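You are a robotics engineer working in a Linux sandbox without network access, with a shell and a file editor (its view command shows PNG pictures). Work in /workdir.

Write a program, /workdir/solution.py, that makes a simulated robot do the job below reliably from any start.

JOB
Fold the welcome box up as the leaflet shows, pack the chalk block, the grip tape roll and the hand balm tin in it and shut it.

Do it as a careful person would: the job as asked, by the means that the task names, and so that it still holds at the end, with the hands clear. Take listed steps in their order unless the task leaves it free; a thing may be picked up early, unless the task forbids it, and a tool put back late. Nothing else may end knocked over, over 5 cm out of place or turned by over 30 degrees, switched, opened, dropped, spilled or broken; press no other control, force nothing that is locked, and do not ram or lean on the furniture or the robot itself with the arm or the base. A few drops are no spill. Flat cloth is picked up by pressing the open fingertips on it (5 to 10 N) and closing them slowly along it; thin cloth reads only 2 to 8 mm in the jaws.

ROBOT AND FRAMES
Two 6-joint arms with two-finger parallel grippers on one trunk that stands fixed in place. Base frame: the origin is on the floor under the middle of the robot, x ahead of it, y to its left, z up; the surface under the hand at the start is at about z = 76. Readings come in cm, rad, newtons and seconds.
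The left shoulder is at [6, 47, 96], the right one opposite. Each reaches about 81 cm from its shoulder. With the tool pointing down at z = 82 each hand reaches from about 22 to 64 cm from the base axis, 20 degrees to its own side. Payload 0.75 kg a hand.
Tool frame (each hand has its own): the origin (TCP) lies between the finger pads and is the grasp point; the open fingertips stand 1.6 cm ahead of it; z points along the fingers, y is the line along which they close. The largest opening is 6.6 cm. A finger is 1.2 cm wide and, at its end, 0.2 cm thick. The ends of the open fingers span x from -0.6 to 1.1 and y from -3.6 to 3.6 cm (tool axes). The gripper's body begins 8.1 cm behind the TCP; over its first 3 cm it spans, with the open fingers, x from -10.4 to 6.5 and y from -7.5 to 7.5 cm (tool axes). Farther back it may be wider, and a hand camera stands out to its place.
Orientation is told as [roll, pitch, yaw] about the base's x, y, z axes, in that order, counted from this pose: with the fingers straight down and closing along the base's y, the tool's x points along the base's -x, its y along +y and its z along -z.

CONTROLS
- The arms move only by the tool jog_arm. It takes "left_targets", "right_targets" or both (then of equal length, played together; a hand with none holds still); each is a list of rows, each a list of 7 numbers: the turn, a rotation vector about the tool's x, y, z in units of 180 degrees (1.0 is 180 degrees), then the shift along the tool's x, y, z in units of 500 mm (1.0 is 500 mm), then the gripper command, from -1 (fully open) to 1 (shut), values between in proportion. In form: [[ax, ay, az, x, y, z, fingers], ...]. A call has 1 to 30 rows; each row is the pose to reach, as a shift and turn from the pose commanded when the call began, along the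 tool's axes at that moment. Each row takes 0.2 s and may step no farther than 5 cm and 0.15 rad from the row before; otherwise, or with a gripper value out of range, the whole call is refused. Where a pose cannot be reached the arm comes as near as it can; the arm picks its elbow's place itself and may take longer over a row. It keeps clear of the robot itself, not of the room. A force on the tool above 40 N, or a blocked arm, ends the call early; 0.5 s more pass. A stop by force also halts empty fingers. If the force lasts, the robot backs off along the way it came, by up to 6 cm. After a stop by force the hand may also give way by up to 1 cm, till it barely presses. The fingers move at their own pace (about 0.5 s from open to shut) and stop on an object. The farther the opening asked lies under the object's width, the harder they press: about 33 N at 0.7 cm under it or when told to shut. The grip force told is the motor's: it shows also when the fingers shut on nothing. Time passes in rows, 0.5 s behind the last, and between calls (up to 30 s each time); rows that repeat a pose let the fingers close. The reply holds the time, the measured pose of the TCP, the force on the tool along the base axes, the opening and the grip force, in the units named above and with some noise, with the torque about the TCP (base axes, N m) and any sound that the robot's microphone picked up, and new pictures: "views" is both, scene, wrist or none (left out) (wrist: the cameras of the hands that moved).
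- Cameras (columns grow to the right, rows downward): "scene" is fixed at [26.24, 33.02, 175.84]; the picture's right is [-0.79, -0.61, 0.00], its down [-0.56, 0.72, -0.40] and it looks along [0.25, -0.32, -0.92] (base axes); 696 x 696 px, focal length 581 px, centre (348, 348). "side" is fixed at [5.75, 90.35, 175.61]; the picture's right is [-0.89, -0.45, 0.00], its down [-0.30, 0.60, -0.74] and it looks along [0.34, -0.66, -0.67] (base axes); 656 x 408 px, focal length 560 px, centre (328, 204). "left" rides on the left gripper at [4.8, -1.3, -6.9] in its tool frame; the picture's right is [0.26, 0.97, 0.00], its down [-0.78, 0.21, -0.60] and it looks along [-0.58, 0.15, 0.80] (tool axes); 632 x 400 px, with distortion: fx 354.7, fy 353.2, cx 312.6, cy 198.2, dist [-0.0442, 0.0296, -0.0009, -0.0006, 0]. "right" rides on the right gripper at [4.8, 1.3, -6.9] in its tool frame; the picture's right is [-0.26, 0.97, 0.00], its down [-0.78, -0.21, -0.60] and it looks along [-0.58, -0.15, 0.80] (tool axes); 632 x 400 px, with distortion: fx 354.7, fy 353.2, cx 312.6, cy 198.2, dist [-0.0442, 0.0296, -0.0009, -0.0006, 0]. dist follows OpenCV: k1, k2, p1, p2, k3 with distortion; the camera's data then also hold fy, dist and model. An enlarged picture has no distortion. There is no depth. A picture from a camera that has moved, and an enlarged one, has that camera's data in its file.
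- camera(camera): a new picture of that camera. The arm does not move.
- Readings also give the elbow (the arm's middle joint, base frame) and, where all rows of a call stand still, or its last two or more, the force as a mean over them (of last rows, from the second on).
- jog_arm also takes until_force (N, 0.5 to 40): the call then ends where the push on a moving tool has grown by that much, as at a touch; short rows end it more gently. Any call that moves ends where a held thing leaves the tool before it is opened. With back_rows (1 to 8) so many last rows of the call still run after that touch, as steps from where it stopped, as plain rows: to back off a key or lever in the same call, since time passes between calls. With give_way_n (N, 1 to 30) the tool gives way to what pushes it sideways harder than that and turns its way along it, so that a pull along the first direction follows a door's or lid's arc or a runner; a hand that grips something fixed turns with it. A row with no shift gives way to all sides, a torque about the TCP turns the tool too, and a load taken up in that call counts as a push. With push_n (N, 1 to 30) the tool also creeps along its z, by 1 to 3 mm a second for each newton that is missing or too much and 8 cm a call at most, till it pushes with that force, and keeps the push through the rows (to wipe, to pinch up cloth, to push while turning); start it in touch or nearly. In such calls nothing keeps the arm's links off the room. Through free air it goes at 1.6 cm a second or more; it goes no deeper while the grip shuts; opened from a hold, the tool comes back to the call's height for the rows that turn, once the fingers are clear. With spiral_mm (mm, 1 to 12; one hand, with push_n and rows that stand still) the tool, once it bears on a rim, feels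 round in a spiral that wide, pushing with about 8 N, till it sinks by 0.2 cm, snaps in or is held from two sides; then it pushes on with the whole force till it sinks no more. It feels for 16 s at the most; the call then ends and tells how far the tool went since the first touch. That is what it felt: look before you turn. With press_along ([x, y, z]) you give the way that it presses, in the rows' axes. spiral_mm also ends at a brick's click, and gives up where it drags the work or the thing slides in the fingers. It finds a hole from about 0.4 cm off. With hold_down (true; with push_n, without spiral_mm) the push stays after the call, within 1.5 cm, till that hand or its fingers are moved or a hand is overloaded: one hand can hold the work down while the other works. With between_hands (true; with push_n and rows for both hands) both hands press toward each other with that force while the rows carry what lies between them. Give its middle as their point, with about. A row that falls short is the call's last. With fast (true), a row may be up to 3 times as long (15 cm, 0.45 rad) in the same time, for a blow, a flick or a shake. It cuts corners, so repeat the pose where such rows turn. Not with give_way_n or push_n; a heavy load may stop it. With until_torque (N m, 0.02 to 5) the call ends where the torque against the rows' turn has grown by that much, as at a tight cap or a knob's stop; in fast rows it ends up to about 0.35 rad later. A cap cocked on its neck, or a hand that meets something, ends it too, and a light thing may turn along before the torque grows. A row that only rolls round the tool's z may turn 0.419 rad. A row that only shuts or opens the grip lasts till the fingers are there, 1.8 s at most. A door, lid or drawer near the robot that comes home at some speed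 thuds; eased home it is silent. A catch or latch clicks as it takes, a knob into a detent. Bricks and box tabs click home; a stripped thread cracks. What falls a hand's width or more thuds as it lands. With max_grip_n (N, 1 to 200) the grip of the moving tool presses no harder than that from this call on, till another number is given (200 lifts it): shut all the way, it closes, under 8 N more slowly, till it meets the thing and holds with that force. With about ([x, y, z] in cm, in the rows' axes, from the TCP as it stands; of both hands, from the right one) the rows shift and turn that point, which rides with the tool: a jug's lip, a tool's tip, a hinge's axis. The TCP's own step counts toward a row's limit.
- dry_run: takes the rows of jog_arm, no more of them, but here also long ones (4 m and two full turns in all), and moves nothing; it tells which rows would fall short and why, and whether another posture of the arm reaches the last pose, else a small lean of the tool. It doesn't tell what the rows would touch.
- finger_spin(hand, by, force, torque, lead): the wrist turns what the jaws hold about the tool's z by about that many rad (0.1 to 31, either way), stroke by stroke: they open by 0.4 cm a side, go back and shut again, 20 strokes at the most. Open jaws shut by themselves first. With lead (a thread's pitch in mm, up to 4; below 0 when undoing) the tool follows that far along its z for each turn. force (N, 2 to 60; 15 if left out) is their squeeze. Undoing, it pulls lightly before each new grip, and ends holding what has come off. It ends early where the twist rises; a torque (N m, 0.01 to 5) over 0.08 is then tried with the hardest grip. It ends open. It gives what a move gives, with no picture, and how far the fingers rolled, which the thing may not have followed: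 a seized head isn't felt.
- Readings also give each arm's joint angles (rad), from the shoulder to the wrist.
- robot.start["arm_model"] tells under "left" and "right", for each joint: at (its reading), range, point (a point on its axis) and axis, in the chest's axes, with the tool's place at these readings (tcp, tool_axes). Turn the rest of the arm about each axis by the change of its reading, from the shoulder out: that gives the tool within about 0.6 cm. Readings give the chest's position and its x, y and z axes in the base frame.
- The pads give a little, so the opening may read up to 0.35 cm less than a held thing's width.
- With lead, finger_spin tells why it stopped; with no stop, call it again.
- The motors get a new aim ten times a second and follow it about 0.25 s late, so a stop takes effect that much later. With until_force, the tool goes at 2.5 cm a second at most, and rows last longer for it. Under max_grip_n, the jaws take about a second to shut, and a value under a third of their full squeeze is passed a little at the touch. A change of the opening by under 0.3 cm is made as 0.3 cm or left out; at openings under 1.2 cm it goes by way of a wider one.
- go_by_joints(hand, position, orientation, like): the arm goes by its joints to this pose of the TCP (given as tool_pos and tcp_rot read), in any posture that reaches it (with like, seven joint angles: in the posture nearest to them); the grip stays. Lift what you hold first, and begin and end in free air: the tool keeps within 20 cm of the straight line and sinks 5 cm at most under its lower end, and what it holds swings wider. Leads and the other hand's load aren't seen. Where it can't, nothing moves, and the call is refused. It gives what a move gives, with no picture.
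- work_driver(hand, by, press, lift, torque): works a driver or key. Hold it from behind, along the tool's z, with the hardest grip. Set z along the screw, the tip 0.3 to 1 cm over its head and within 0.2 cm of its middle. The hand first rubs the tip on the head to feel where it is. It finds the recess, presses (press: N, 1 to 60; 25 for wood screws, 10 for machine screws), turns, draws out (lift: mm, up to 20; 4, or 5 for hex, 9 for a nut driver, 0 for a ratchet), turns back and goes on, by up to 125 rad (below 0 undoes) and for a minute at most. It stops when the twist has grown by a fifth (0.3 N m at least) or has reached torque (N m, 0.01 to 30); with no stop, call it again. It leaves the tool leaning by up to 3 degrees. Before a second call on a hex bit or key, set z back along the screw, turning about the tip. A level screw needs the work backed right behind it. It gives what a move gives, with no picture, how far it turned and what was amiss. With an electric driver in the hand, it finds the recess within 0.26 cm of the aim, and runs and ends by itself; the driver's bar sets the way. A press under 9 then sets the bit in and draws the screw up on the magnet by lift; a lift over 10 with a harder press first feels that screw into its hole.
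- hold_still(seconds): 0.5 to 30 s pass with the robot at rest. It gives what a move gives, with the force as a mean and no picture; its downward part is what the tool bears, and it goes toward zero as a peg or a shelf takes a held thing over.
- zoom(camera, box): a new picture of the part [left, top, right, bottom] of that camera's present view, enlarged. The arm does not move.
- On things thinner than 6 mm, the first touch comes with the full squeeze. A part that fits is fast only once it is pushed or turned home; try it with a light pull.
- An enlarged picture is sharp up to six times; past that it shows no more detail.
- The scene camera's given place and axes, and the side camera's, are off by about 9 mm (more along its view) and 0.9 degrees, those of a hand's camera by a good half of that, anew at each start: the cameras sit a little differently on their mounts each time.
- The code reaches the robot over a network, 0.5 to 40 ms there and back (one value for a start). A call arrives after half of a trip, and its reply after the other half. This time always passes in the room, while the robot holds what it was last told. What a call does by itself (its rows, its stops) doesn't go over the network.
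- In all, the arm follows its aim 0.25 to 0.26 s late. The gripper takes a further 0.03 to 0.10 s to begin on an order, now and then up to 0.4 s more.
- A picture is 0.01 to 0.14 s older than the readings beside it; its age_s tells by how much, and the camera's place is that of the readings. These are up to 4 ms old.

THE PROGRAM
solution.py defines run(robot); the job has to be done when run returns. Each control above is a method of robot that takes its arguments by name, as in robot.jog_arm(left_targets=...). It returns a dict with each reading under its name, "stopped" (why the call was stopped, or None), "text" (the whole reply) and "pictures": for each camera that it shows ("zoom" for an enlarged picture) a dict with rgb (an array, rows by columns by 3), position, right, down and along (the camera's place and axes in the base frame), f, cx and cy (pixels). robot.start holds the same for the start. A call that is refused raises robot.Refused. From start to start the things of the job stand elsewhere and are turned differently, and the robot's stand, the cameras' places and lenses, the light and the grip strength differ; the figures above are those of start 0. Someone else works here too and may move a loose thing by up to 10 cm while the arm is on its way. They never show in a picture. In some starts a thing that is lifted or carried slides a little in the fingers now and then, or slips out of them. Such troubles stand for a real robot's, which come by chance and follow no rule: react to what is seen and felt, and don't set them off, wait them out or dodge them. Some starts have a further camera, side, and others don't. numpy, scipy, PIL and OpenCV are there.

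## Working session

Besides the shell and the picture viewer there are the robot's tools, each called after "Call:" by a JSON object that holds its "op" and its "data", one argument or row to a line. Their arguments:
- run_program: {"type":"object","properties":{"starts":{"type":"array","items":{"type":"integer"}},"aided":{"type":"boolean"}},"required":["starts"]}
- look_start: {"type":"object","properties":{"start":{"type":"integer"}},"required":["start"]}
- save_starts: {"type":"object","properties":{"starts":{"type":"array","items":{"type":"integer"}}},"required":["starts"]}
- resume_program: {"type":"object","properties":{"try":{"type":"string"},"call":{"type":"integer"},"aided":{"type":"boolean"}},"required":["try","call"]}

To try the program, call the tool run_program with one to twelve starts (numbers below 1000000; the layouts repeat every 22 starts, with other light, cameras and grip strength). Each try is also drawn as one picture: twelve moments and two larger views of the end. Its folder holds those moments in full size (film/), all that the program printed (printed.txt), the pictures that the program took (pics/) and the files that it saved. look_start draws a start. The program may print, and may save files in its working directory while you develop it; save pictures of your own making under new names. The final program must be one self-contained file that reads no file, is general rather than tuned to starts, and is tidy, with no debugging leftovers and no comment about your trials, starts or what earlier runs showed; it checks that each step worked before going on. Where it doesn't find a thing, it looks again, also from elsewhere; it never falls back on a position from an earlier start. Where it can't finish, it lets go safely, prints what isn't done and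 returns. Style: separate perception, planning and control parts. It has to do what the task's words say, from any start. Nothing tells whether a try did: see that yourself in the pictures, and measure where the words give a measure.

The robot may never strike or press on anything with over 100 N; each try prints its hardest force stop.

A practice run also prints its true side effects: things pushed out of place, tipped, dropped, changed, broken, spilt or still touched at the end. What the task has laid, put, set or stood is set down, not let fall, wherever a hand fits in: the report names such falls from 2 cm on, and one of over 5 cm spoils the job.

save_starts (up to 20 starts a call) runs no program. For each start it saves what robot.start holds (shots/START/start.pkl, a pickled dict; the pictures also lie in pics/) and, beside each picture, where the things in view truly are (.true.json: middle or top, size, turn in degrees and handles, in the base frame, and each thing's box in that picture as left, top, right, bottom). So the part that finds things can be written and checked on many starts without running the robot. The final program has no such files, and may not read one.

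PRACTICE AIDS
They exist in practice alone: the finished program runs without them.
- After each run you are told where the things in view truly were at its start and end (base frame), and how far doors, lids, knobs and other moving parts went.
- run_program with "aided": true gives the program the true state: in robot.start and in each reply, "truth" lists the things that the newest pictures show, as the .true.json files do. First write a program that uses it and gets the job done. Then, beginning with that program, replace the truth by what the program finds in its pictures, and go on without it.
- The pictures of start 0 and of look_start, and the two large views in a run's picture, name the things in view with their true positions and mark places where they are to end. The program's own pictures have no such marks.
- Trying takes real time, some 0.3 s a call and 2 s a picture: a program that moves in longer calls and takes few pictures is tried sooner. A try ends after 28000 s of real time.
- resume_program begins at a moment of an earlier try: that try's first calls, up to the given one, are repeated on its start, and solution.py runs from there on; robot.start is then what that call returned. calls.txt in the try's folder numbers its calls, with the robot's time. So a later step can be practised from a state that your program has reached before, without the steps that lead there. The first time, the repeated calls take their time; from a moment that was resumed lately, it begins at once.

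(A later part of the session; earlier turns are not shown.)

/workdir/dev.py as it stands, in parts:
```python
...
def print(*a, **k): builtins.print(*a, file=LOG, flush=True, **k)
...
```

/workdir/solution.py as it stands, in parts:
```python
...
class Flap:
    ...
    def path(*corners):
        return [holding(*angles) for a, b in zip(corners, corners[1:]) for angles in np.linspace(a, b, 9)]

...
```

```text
truly, at the start (base frame, cm): welcome box middle [42.4, 16.7, 76.1], turned -89.0 degrees; chalk block middle [36.8, -1.7, 78.3], turned -92.0 degrees; welcome box inside top [42.5, 16.7, 76.3], turned -89.0 degrees; grip tape roll middle [35.8, -10.6, 78.1], turned -96.0 degrees; hand balm tin middle [34.8, -19.6, 78.1], turned -96.0 degrees; welcome box front wall middle [33.0, 16.5, 76.1], turned to -0.0 degrees (shut 90.0, open 0.0); welcome box right front ear middle [33.1, 5.7, 76.1], turned to -0.0 degrees (shut 90.0, open 0.0); welcome box wall top middle [30.5, 16.4, 76.1], turned to -0.0 degrees (shut 90.0, open 0.0); welcome box inner wall middle [28.1, 16.4, 76.1], turned to 0.0 degrees (shut 90.0, open 0.0); goods board middle [35.8, -10.6, 76.4], turned -96.0 degrees; welcome box right side middle [42.6, 5.9, 76.1], turned to 0.0 degrees (shut 90.0, open 0.0); welcome box left front ear middle [32.6, 27.3, 76.1], turned to -0.0 degrees (shut 90.0, open 0.0); welcome box left side middle [42.1, 27.5, 76.1], turned to 0.0 degrees (shut 90.0, open 0.0); welcome box back wall middle [51.7, 16.9, 76.1], turned to -0.0 degrees (shut 90.0, open 0.0); welcome box right back ear middle [51.8, 6.1, 76.1], turned to 0.0 degrees (shut 90.0, open 0.0); table box left latch middle [58.7, -22.7, 87.9], turned to 148.0 degrees (shut 0.0, open 150.0)
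truly, at the end (base frame, cm): welcome box middle [41.3, 20.0, 76.2], turned -12.0 degrees; chalk block middle [41.6, 23.1, 77.7], turned -12.0 degrees; welcome box inside top [41.3, 20.2, 76.3], turned -12.0 degrees; grip tape roll middle [45.5, 18.1, 77.6], turned -43.0 degrees; hand balm tin middle [36.3, 19.8, 77.5], turned -58.0 degrees; teal t-shirt middle [34.8, -53.6, 79.0], its own corners (two of the hem, then the upper outer ends) [[27.1, -51.5, 76.2], [33.7, -56.4, 76.5], [33.6, -62.1, 76.1], [29.3, -44.6, 76.1]], the middle of its top edge [44.7, -56.0, 76.9], 18% lying open; kitchen scale tare button middle [49.4, -76.5, 77.9], slid to -0.0 (shut 0.0, open 0.2); table box right latch middle [59.3, -57.4, 87.9], turned to 148.0 degrees (shut 0.0, open 150.0); kitchen scale middle [58.0, -71.0, 76.9], turned -90.0 degrees
truly, parts that move: welcome box front wall turns from 90 (shut) to 0 (open) degrees: -0 at the start, -0.2 to 89.8 on the way, 89.3 at the end; welcome box right front ear turns from 90 (shut) to 0 (open) degrees: -0 at the start, -7.6 to 129 on the way, 89.5 at the end; welcome box wall top turns from 90 (shut) to 0 (open) degrees: -0 at the start, -0 to 158 on the way, 95.1 at the end; welcome box inner wall turns from 90 (shut) to 0 (open) degrees: 0 at the start, -2.5 to 107.1 on the way, 83.9 at the end; welcome box right side turns from 90 (shut) to 0 (open) degrees: 0 at the start, 0 to 138 on the way, 89.8 at the end; welcome box left front ear turns from 90 (shut) to 0 (open) degrees: -0 at the start, -9.3 to 143.3 on the way, 89.5 at the end; welcome box left side turns from 90 (shut) to 0 (open) degrees: 0 at the start, 0 to 138.8 on the way, 89.8 at the end; welcome box back wall turns from 90 (shut) to 0 (open) degrees: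 -0 at the start, -1.4 to 90.6 on the way, 87.2 at the end

start 140: the program ran to its end; ended at 1592 s after 601 calls; force stops 1, the hardest at 40 N; side effects: none; picture: runs/107_start140/film.png
truly, at the start (base frame, cm): welcome box middle [44.1, 22.2, 76.1], turned -78.0 degrees; chalk block middle [32.1, -4.7, 78.3], turned -4.0 degrees; welcome box inside top [44.2, 22.2, 76.3], turned -78.0 degrees; grip tape roll middle [41.0, -6.1, 78.1], turned -8.0 degrees; hand balm tin middle [49.9, -7.4, 78.1], turned -8.0 degrees; welcome box front wall middle [34.9, 20.3, 76.1], turned to -0.0 degrees (shut 90.0, open 0.0); welcome box wall top middle [32.5, 19.8, 76.1], turned to 0.0 degrees (shut 90.0, open 0.0); welcome box inner wall middle [30.1, 19.3, 76.1], turned to 0.0 degrees (shut 90.0, open 0.0); welcome box left front ear middle [32.5, 30.8, 76.1], turned to -0.0 degrees (shut 90.0, open 0.0); welcome box left side middle [41.9, 32.7, 76.1], turned to 0.0 degrees (shut 90.0, open 0.0); welcome box right front ear middle [36.9, 9.7, 76.1], turned to 0.0 degrees (shut 90.0, open 0.0); welcome box right side middle [46.2, 11.6, 76.1], turned to 0.0 degrees (shut 90.0, open 0.0); welcome box back wall middle [53.2, 24.0, 76.1], turned to 0.0 degrees (shut 90.0, open 0.0); welcome box left back ear middle [51.0, 34.6, 76.1], turned to 0.0 degrees (shut 90.0, open 0.0); welcome box right back ear middle [55.3, 13.4, 76.1], turned to 0.0 degrees (shut 90.0, open 0.0); goods board middle [41.0, -6.1, 76.4], turned -8.0 degrees
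truly, at the end (base frame, cm): welcome box middle [41.8, 19.7, 76.1], turned -11.0 degrees; chalk block middle [41.9, 22.8, 77.7], turned -11.0 degrees; welcome box inside top [41.8, 19.9, 76.3], turned -11.0 degrees; grip tape roll middle [45.9, 17.4, 77.5], turned 37.0 degrees; hand balm tin middle [36.7, 19.3, 77.5], turned 29.0 degrees; teal t-shirt middle [34.8, -48.5, 79.0], its own corners (two of the hem, then the upper outer ends) [[27.1, -46.5, 76.2], [33.7, -51.4, 76.5], [33.6, -57.1, 76.1], [29.3, -39.6, 76.1]], the middle of its top edge [44.7, -51.0, 76.9], 18% lying open; kitchen scale middle [58.0, -66.0, 76.9], turned -90.0 degrees
truly, parts that move: welcome box front wall turns from 90 (shut) to 0 (open) degrees: -0 at the start, -0.3 to 89.7 on the way, 89.3 at the end; welcome box wall top turns from 90 (shut) to 0 (open) degrees: 0 at the start, -0.1 to 157.9 on the way, 91.6 at the end; welcome box inner wall turns from 90 (shut) to 0 (open) degrees: 0 at the start, -1.2 to 105 on the way, 87.6 at the end; welcome box left front ear turns from 90 (shut) to 0 (open) degrees: -0 at the start, -10.9 to 146.6 on the way, 89.5 at the end; welcome box left side turns from 90 (shut) to 0 (open) degrees: 0 at the start, 0 to 139.5 on the way, 89.7 at the end; welcome box right front ear turns from 90 (shut) to 0 (open) degrees: 0 at the start, -3.3 to 132.2 on the way, 89.5 at the end; welcome box right side turns from 90 (shut) to 0 (open) degrees: 0 at the start, 0 to 137.4 on the way, 89.7 at the end; welcome box back wall turns from 90 (shut) to 0 (open) degrees: 0 at the start, -0.6 to 90.6 on the way, 87.2 at the end

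start 142: the program ran to its end; ended at 1588 s after 611 calls; force stops 1, the hardest at 40 N; side effects: none; picture: runs/107_start142/film.png
truly, at the start (base frame, cm): welcome box middle [47.2, 18.2, 76.1], turned -27.0 degrees; chalk block middle [31.2, -4.1, 78.3], turned -66.0 degrees; welcome box inside top [47.3, 18.4, 76.3], turned -27.0 degrees; grip tape roll middle [34.3, -12.5, 78.1], turned -70.0 degrees; hand balm tin middle [37.5, -20.9, 78.1], turned -70.0 degrees; goods board middle [34.3, -12.5, 76.4], turned -70.0 degrees; welcome box left front ear middle [33.2, 14.7, 76.1], turned to -0.0 degrees (shut 90.0, open 0.0); welcome box inner wall middle [40.6, 5.6, 76.1], turned to 0.0 degrees (shut 90.0, open 0.0); welcome box wall top middle [41.8, 7.7, 76.1], turned to 0.0 degrees (shut 90.0, open 0.0); welcome box left side middle [37.6, 23.2, 76.1], turned to 0.0 degrees (shut 90.0, open 0.0); welcome box front wall middle [42.9, 10.0, 76.1], turned to -0.0 degrees (shut 90.0, open 0.0); table box left latch middle [58.7, -22.7, 87.9], turned to 148.0 degrees (shut 0.0, open 150.0); welcome box right front ear middle [52.4, 4.8, 76.1], turned to -0.0 degrees (shut 90.0, open 0.0); welcome box left back ear middle [41.9, 31.4, 76.1], turned to 0.0 degrees (shut 90.0, open 0.0); welcome box back wall middle [51.5, 26.5, 76.1], turned to -0.0 degrees (shut 90.0, open 0.0); welcome box right side middle [56.8, 13.3, 76.1], turned to -0.0 degrees (shut 90.0, open 0.0)
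truly, at the end (base frame, cm): welcome box middle [41.7, 19.6, 76.1], turned -11.0 degrees; chalk block middle [41.9, 22.7, 77.7], turned -11.0 degrees; welcome box inside top [41.7, 19.8, 76.3], turned -11.0 degrees; grip tape roll middle [45.7, 17.8, 77.5], turned -15.0 degrees; hand balm tin middle [36.7, 19.4, 77.5], turned -31.0 degrees; teal t-shirt middle [34.8, -53.6, 79.0], its own corners (two of the hem, then the upper outer ends) [[27.1, -51.5, 76.2], [33.7, -56.4, 76.5], [33.6, -62.1, 76.1], [29.3, -44.6, 76.1]], the middle of its top edge [44.7, -56.0, 76.9], 18% lying open; kitchen scale tare button middle [49.4, -76.5, 77.9], slid to -0.0 (shut 0.0, open 0.2); table box right latch middle [59.3, -57.4, 87.9], turned to 148.0 degrees (shut 0.0, open 150.0); kitchen scale middle [58.0, -71.0, 76.9], turned -90.0 degrees
truly, parts that move: welcome box left front ear turns from 90 (shut) to 0 (open) degrees: -0 at the start, -4.8 to 150.3 on the way, 89.5 at the end; welcome box inner wall turns from 90 (shut) to 0 (open) degrees: 0 at the start, -1 to 107.4 on the way, 87.9 at the end; welcome box wall top turns from 90 (shut) to 0 (open) degrees: 0 at the start, 0 to 158.3 on the way, 91.5 at the end; welcome box left side turns from 90 (shut) to 0 (open) degrees: 0 at the start, 0 to 136.6 on the way, 89.6 at the end; welcome box front wall turns from 90 (shut) to 0 (open) degrees: -0 at the start, -0.2 to 89.8 on the way, 89.3 at the end; table box left latch turns from 0 (shut) to 150 (open) degrees: 148 at the start, 148 to 148 on the way, 148 at the end; welcome box right front ear turns from 90 (shut) to 0 (open) degrees: -0 at the start, -2.1 to 136.8 on the way, 89.5 at the end; welcome box left back ear turns from 90 (shut) to 0 (open) degrees: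 0 at the start, -4.8 to 144.5 on the way, 90 at the end

start 143: the program ran to its end; ended at 1612 s after 621 calls; force stops 1, the hardest at 40 N; side effects: none; picture: runs/107_start143/film.png
truly, at the start (base frame, cm): welcome box middle [44.6, 14.9, 76.1], turned 33.0 degrees; chalk block middle [34.0, -15.2, 78.3], turned -2.0 degrees; welcome box inside top [44.5, 15.0, 76.3], turned 33.0 degrees; grip tape roll middle [42.9, -16.1, 78.1], turned -6.0 degrees; hand balm tin middle [51.9, -17.1, 78.1], turned -6.0 degrees; goods board middle [42.9, -16.1, 76.4], turned -6.0 degrees; table box left latch middle [58.7, -32.7, 87.9], turned to 148.0 degrees (shut 0.0, open 150.0); welcome box left front ear middle [40.8, 1.0, 76.1], turned to -0.0 degrees (shut 90.0, open 0.0); welcome box left side middle [35.5, 8.9, 76.1], turned to -0.0 degrees (shut 90.0, open 0.0); welcome box left back ear middle [30.5, 16.7, 76.1], turned to 0.0 degrees (shut 90.0, open 0.0); welcome box inner wall middle [52.4, 2.9, 76.1], turned to 0.0 degrees (shut 90.0, open 0.0); welcome box wall top middle [51.1, 5.0, 76.1], turned to 0.0 degrees (shut 90.0, open 0.0); welcome box front wall middle [49.7, 7.1, 76.1], turned to -0.0 degrees (shut 90.0, open 0.0); welcome box left lid wing middle [26.3, 24.9, 76.1], turned to 0.0 degrees (shut 90.0, open 0.0); welcome box back wall middle [39.5, 22.7, 76.1], turned to -0.0 degrees (shut 90.0, open 0.0); welcome box lid middle [34.7, 30.0, 76.1], turned to -0.0 degrees (shut 90.0, open 0.0)
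truly, at the end (base frame, cm): welcome box middle [41.8, 19.5, 76.2], turned -11.0 degrees; chalk block middle [42.2, 22.6, 77.7], turned 79.0 degrees; welcome box inside top [41.8, 19.7, 76.3], turned -11.0 degrees; grip tape roll middle [45.9, 17.4, 77.6], turned 31.0 degrees; hand balm tin middle [36.8, 19.3, 77.5], turned 39.0 degrees; teal t-shirt middle [34.8, -63.6, 79.0], its own corners (two of the hem, then the upper outer ends) [[27.1, -61.5, 76.2], [33.7, -66.4, 76.5], [33.6, -72.1, 76.1], [29.3, -54.6, 76.1]], the middle of its top edge [44.7, -66.0, 76.9], 18% lying open; table box right latch middle [59.3, -67.4, 87.9], turned to 148.0 degrees (shut 0.0, open 150.0); kitchen scale tare button middle [49.4, -86.5, 77.9], slid to -0.0 (shut 0.0, open 0.2); kitchen scale middle [58.0, -81.0, 76.9], turned -90.0 degrees
truly, parts that move: table box left latch turns from 0 (shut) to 150 (open) degrees: 148 at the start, 148 to 148 on the way, 148 at the end; welcome box left front ear turns from 90 (shut) to 0 (open) degrees: -0 at the start, -12.9 to 140 on the way, 89.5 at the end; welcome box left side turns from 90 (shut) to 0 (open) degrees: -0 at the start, -0 to 140.5 on the way, 89.8 at the end; welcome box left back ear turns from 90 (shut) to 0 (open) degrees: 0 at the start, -12.9 to 141.5 on the way, 89.3 at the end; welcome box inner wall turns from 90 (shut) to 0 (open) degrees: 0 at the start, -1 to 107.1 on the way, 84 at the end; welcome box wall top turns from 90 (shut) to 0 (open) degrees: 0 at the start, 0 to 158.1 on the way, 95.1 at the end; welcome box front wall turns from 90 (shut) to 0 (open) degrees: -0 at the start, -0.2 to 89.7 on the way, 89.3 at the end; welcome box left lid wing turns from 90 (shut) to 0 (open) degrees: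 0 at the start, 0 to 151 on the way, 88.8 at the end

start 144: the program ran to its end; ended at 1553 s after 596 calls; force stops 4, the hardest at 40 N; side effects: none; picture: runs/107_start144/film.png
truly, at the start (base frame, cm): welcome box middle [48.8, 24.9, 76.1], turned -34.0 degrees; chalk block middle [35.2, 2.5, 78.3], turned -78.0 degrees; welcome box inside top [48.9, 25.0, 76.3], turned -34.0 degrees; grip tape roll middle [36.5, -6.4, 78.1], turned -82.0 degrees; hand balm tin middle [37.8, -15.3, 78.1], turned -82.0 degrees; goods board middle [36.5, -6.4, 76.4], turned -82.0 degrees; welcome box left side middle [39.9, 31.0, 76.1], turned to 0.0 degrees (shut 90.0, open 0.0); welcome box front wall middle [43.5, 17.2, 76.1], turned to -0.0 degrees (shut 90.0, open 0.0); welcome box left front ear middle [34.5, 23.1, 76.1], turned to -0.0 degrees (shut 90.0, open 0.0); welcome box wall top middle [42.1, 15.1, 76.1], turned to 0.0 degrees (shut 90.0, open 0.0); welcome box inner wall middle [40.8, 13.1, 76.1], turned to 0.0 degrees (shut 90.0, open 0.0); welcome box left back ear middle [45.1, 38.6, 76.1], turned to 0.0 degrees (shut 90.0, open 0.0); welcome box back wall middle [54.1, 32.6, 76.1], turned to -0.0 degrees (shut 90.0, open 0.0); welcome box right side middle [57.7, 18.8, 76.1], turned to -0.0 degrees (shut 90.0, open 0.0); welcome box right front ear middle [52.4, 10.9, 76.1], turned to -0.0 degrees (shut 90.0, open 0.0); welcome box right back ear middle [62.9, 26.4, 76.1], turned to 0.0 degrees (shut 90.0, open 0.0)
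truly, at the end (base frame, cm): welcome box middle [40.5, 19.6, 76.1], turned -13.0 degrees; chalk block middle [40.6, 22.9, 77.7], turned -15.0 degrees; welcome box inside top [40.6, 19.8, 76.3], turned -13.0 degrees; grip tape roll middle [44.6, 17.6, 77.5], turned -35.0 degrees; hand balm tin middle [35.5, 19.5, 77.5], turned -49.0 degrees; teal t-shirt middle [39.8, -48.6, 79.0], its own corners (two of the hem, then the upper outer ends) [[32.1, -46.5, 76.2], [38.7, -51.4, 76.5], [38.6, -57.1, 76.1], [34.3, -39.6, 76.1]], the middle of its top edge [49.7, -51.0, 76.9], 18% lying open; kitchen scale tare button middle [54.4, -71.5, 77.9], slid to -0.0 (shut 0.0, open 0.2)
truly, parts that move: welcome box left side turns from 90 (shut) to 0 (open) degrees: 0 at the start, 0 to 138 on the way, 89.7 at the end; welcome box front wall turns from 90 (shut) to 0 (open) degrees: -0 at the start, -0.3 to 89.8 on the way, 89.4 at the end; welcome box left front ear turns from 90 (shut) to 0 (open) degrees: -0 at the start, -7.6 to 153.4 on the way, 89.5 at the end; welcome box wall top turns from 90 (shut) to 0 (open) degrees: 0 at the start, 0 to 158.6 on the way, 93.3 at the end; welcome box inner wall turns from 90 (shut) to 0 (open) degrees: 0 at the start, -3.2 to 107.9 on the way, 87.1 at the end; welcome box left back ear turns from 90 (shut) to 0 (open) degrees: 0 at the start, -7.7 to 144.6 on the way, 89.3 at the end; welcome box back wall turns from 90 (shut) to 0 (open) degrees: -0 at the start, -1 to 90.6 on the way, 87.2 at the end; welcome box right side turns from 90 (shut) to 0 (open) degrees: -0 at the start, -0 to 137.9 on the way, 89.7 at the end
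```

```bash
cd /workdir; for d in $(ls -d runs/107_start*); do echo "$d $(wc -l < $d/calls.txt) $(cat $d/printed.txt)"; done
```

```text
runs/107_start132 627 
runs/107_start133 587 
runs/107_start134 550 
runs/107_start135 541 
runs/107_start136 633 
runs/107_start137 625 
runs/107_start138 668 
runs/107_start139 582 
runs/107_start140 601 
runs/107_start142 611 
runs/107_start143 621 
runs/107_start144 596 
```

```bash
cd /workdir && python3 - <<'E'
import glob,cv2,numpy as np,os
A,B=[],[]
for d in sorted(glob.glob('runs/107_start*')):
    ps=sorted(glob.glob(d+'/pics/*.png'),key=lambda p:int(os.path.basename(p).split('_')[0]))
    print(d[-3:], ''.join(os.path.basename(p).split('_')[1][0] for p in ps[-48:]))
    L=[p for p in ps if 'left' in p]
    def red(p):
        im=cv2.imread(p).astype(int); b,g,r=im[...,0],im[...,1],im[...,2]
        R=(r>1.7*g)&(r>1.6*b)&(r>70); Bl=(b>1.4*r)&(b>50)
        near=cv2.blur(Bl.astype('f4'),(91,91))>0.3
        return (R&near).sum()
    tail=L[-14:]
    cand=[p for p in tail if red(p)>500]
    for T,p in ((A,cand[0] if cand else tail[0]),(B,L[-1])):
        im=cv2.resize(cv2.imread(p),(266,168),interpolation=cv2.INTER_AREA); im=np.clip(im*1.3,0,255).astype('u1')
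        cv2.putText(im,d[-3:]+' '+os.path.basename(p)[:3],(4,16),0,0.5,(0,255,255),2); T.append(im)
cv2.imwrite('v/m.png',np.vstack([np.hstack(x) for x in (A[:6],B[:6],A[6:],B[6:])]))
E
cmp solution.py old/v107/solution.py && cmp solution.py runs/107_start144/solution.py && echo final; grep -n "note(\|open(\|truth\|pickle\|imwrite" solution.py
```

```text
132 rrrrllllllllllllllllllllllrlsrlslslllrlllrlllrsl
133 lllllllrrrrrrlllllllllllllllllrlsrlllrlllrlllrsl
134 lllllllllrrrrrrlllllllllllllllllrlsllllllrlllrsl
135 llllllllllrrrrrrlllllllllllllllllrlslllllllllrsl
136 lllllllrrrrrrllllllllllllllllllrlsrlllrllllllrsl
137 lllllllllrrrrrrlllllllllllllllllrlsrlllllllllrsl
138 lllrrrrrrllllllllllllllllllllllrlslllrlllrlllrsl
139 llllllrrrrrrllllllllllllllllllllrlsllllllrlllrsl
140 lllllllrrrrrrlllllllllllllllllllrlsllllllrlllrsl
142 llllrrrrrrllllllllllllllllllllllrlsllllllrlllrsl
143 lllllrrrrrrlllllllllllllllllllrlsrlllrlllrlllrsl
144 lllllllrrrrrrlllllllllllllllllllrlsllllllrlllrsl
final
```

View /workdir/v/m.png

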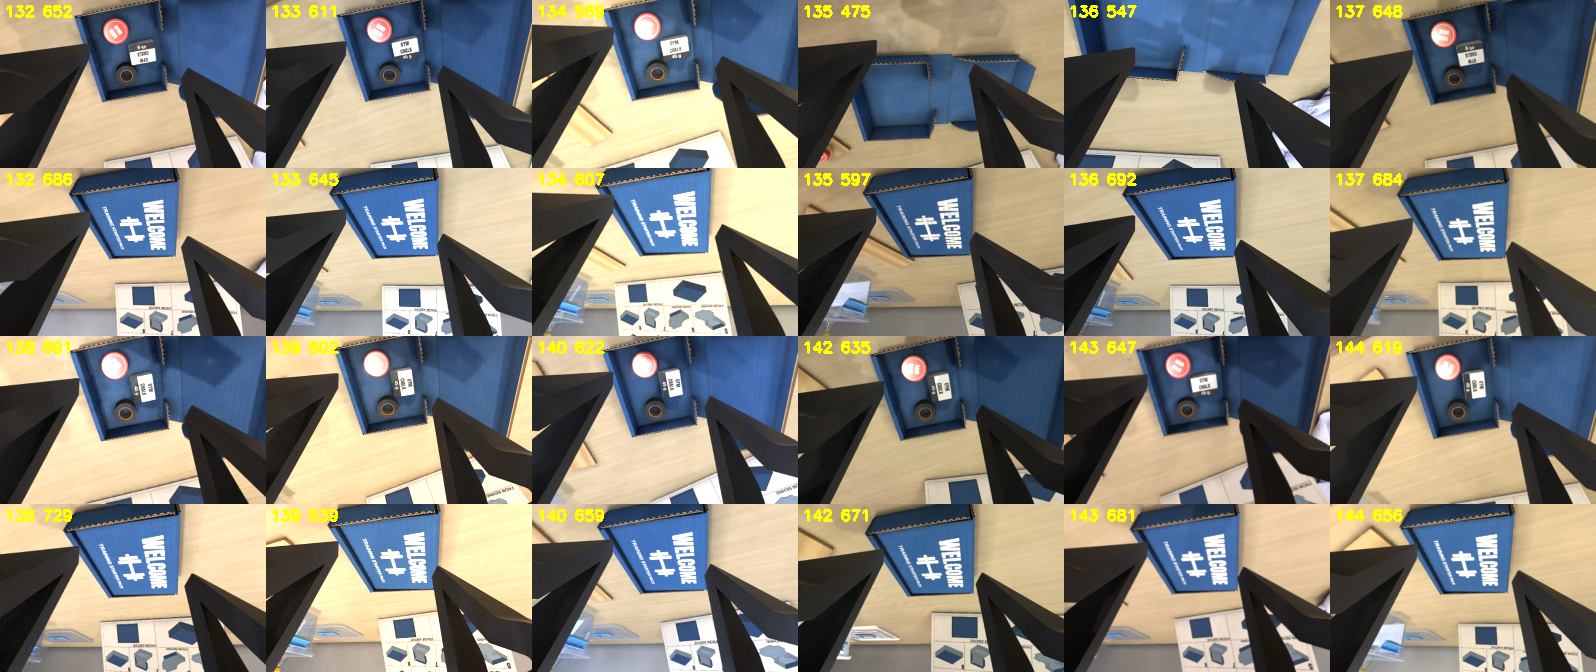

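```bash
cd /workdir && python3 - <<'E'
import glob,cv2,numpy as np,os
d='runs/107_start132'
ps=sorted(glob.glob(d+'/pics/*.png'),key=lambda p:int(os.path.basename(p).split('_')[0]))[-20:-12]
T=[]
for p in ps:
    im=cv2.resize(cv2.imread(p),(400,253),interpolation=cv2.INTER_AREA); im=np.clip(im*1.3,0,255).astype('u1')
    cv2.putText(im,os.path.basename(p)[:9],(4,16),0,0.5,(0,255,255),2); T.append(im)
cv2.imwrite('v/m.png',np.vstack([np.hstack(T[:4]),np.hstack(T[4:])]))
E
awk '$1>=488 && $1<=545 {printf "%s:%s ", $1, substr($4,1,3)}' runs/107_start132/calls.txt
```

```text
488:cam 489:jog 490:go_ 491:cam 492:jog 493:jog 494:cam 495:jog 496:jog 497:jog 498:jog 499:jog 500:jog 501:jog 502:jog 503:go_ 504:jog 505:jog 506:cam 507:jog 508:jog 509:jog 510:jog 511:jog 512:jog 513:go_ 514:cam 515:jog 516:jog 517:cam 518:jog 519:jog 520:jog 521:jog 522:jog 523:go_ 524:cam 525:jog 526:jog 527:cam 528:jog 529:jog 530:jog 531:jog 532:jog 533:jog 534:jog 535:jog 536:jog 537:cam 538:cam 539:jog 540:go_ 541:jog 542:jog 543:cam 544:jog 545:jog 
```

View /workdir/v/m.png

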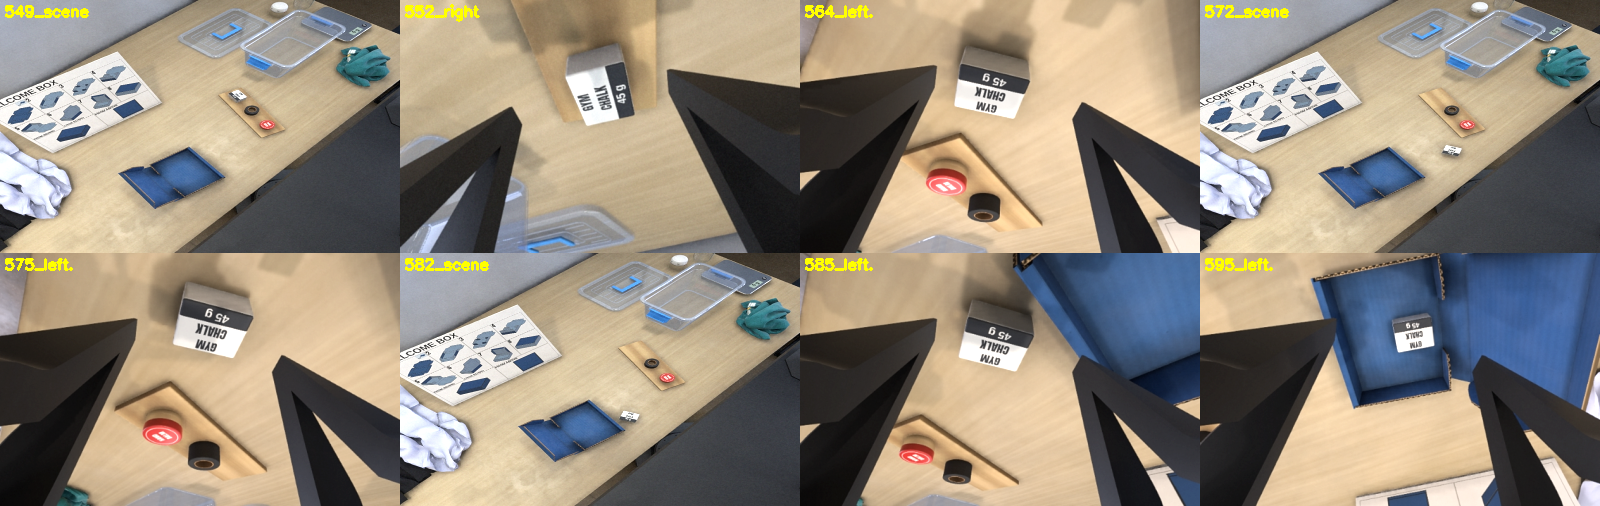

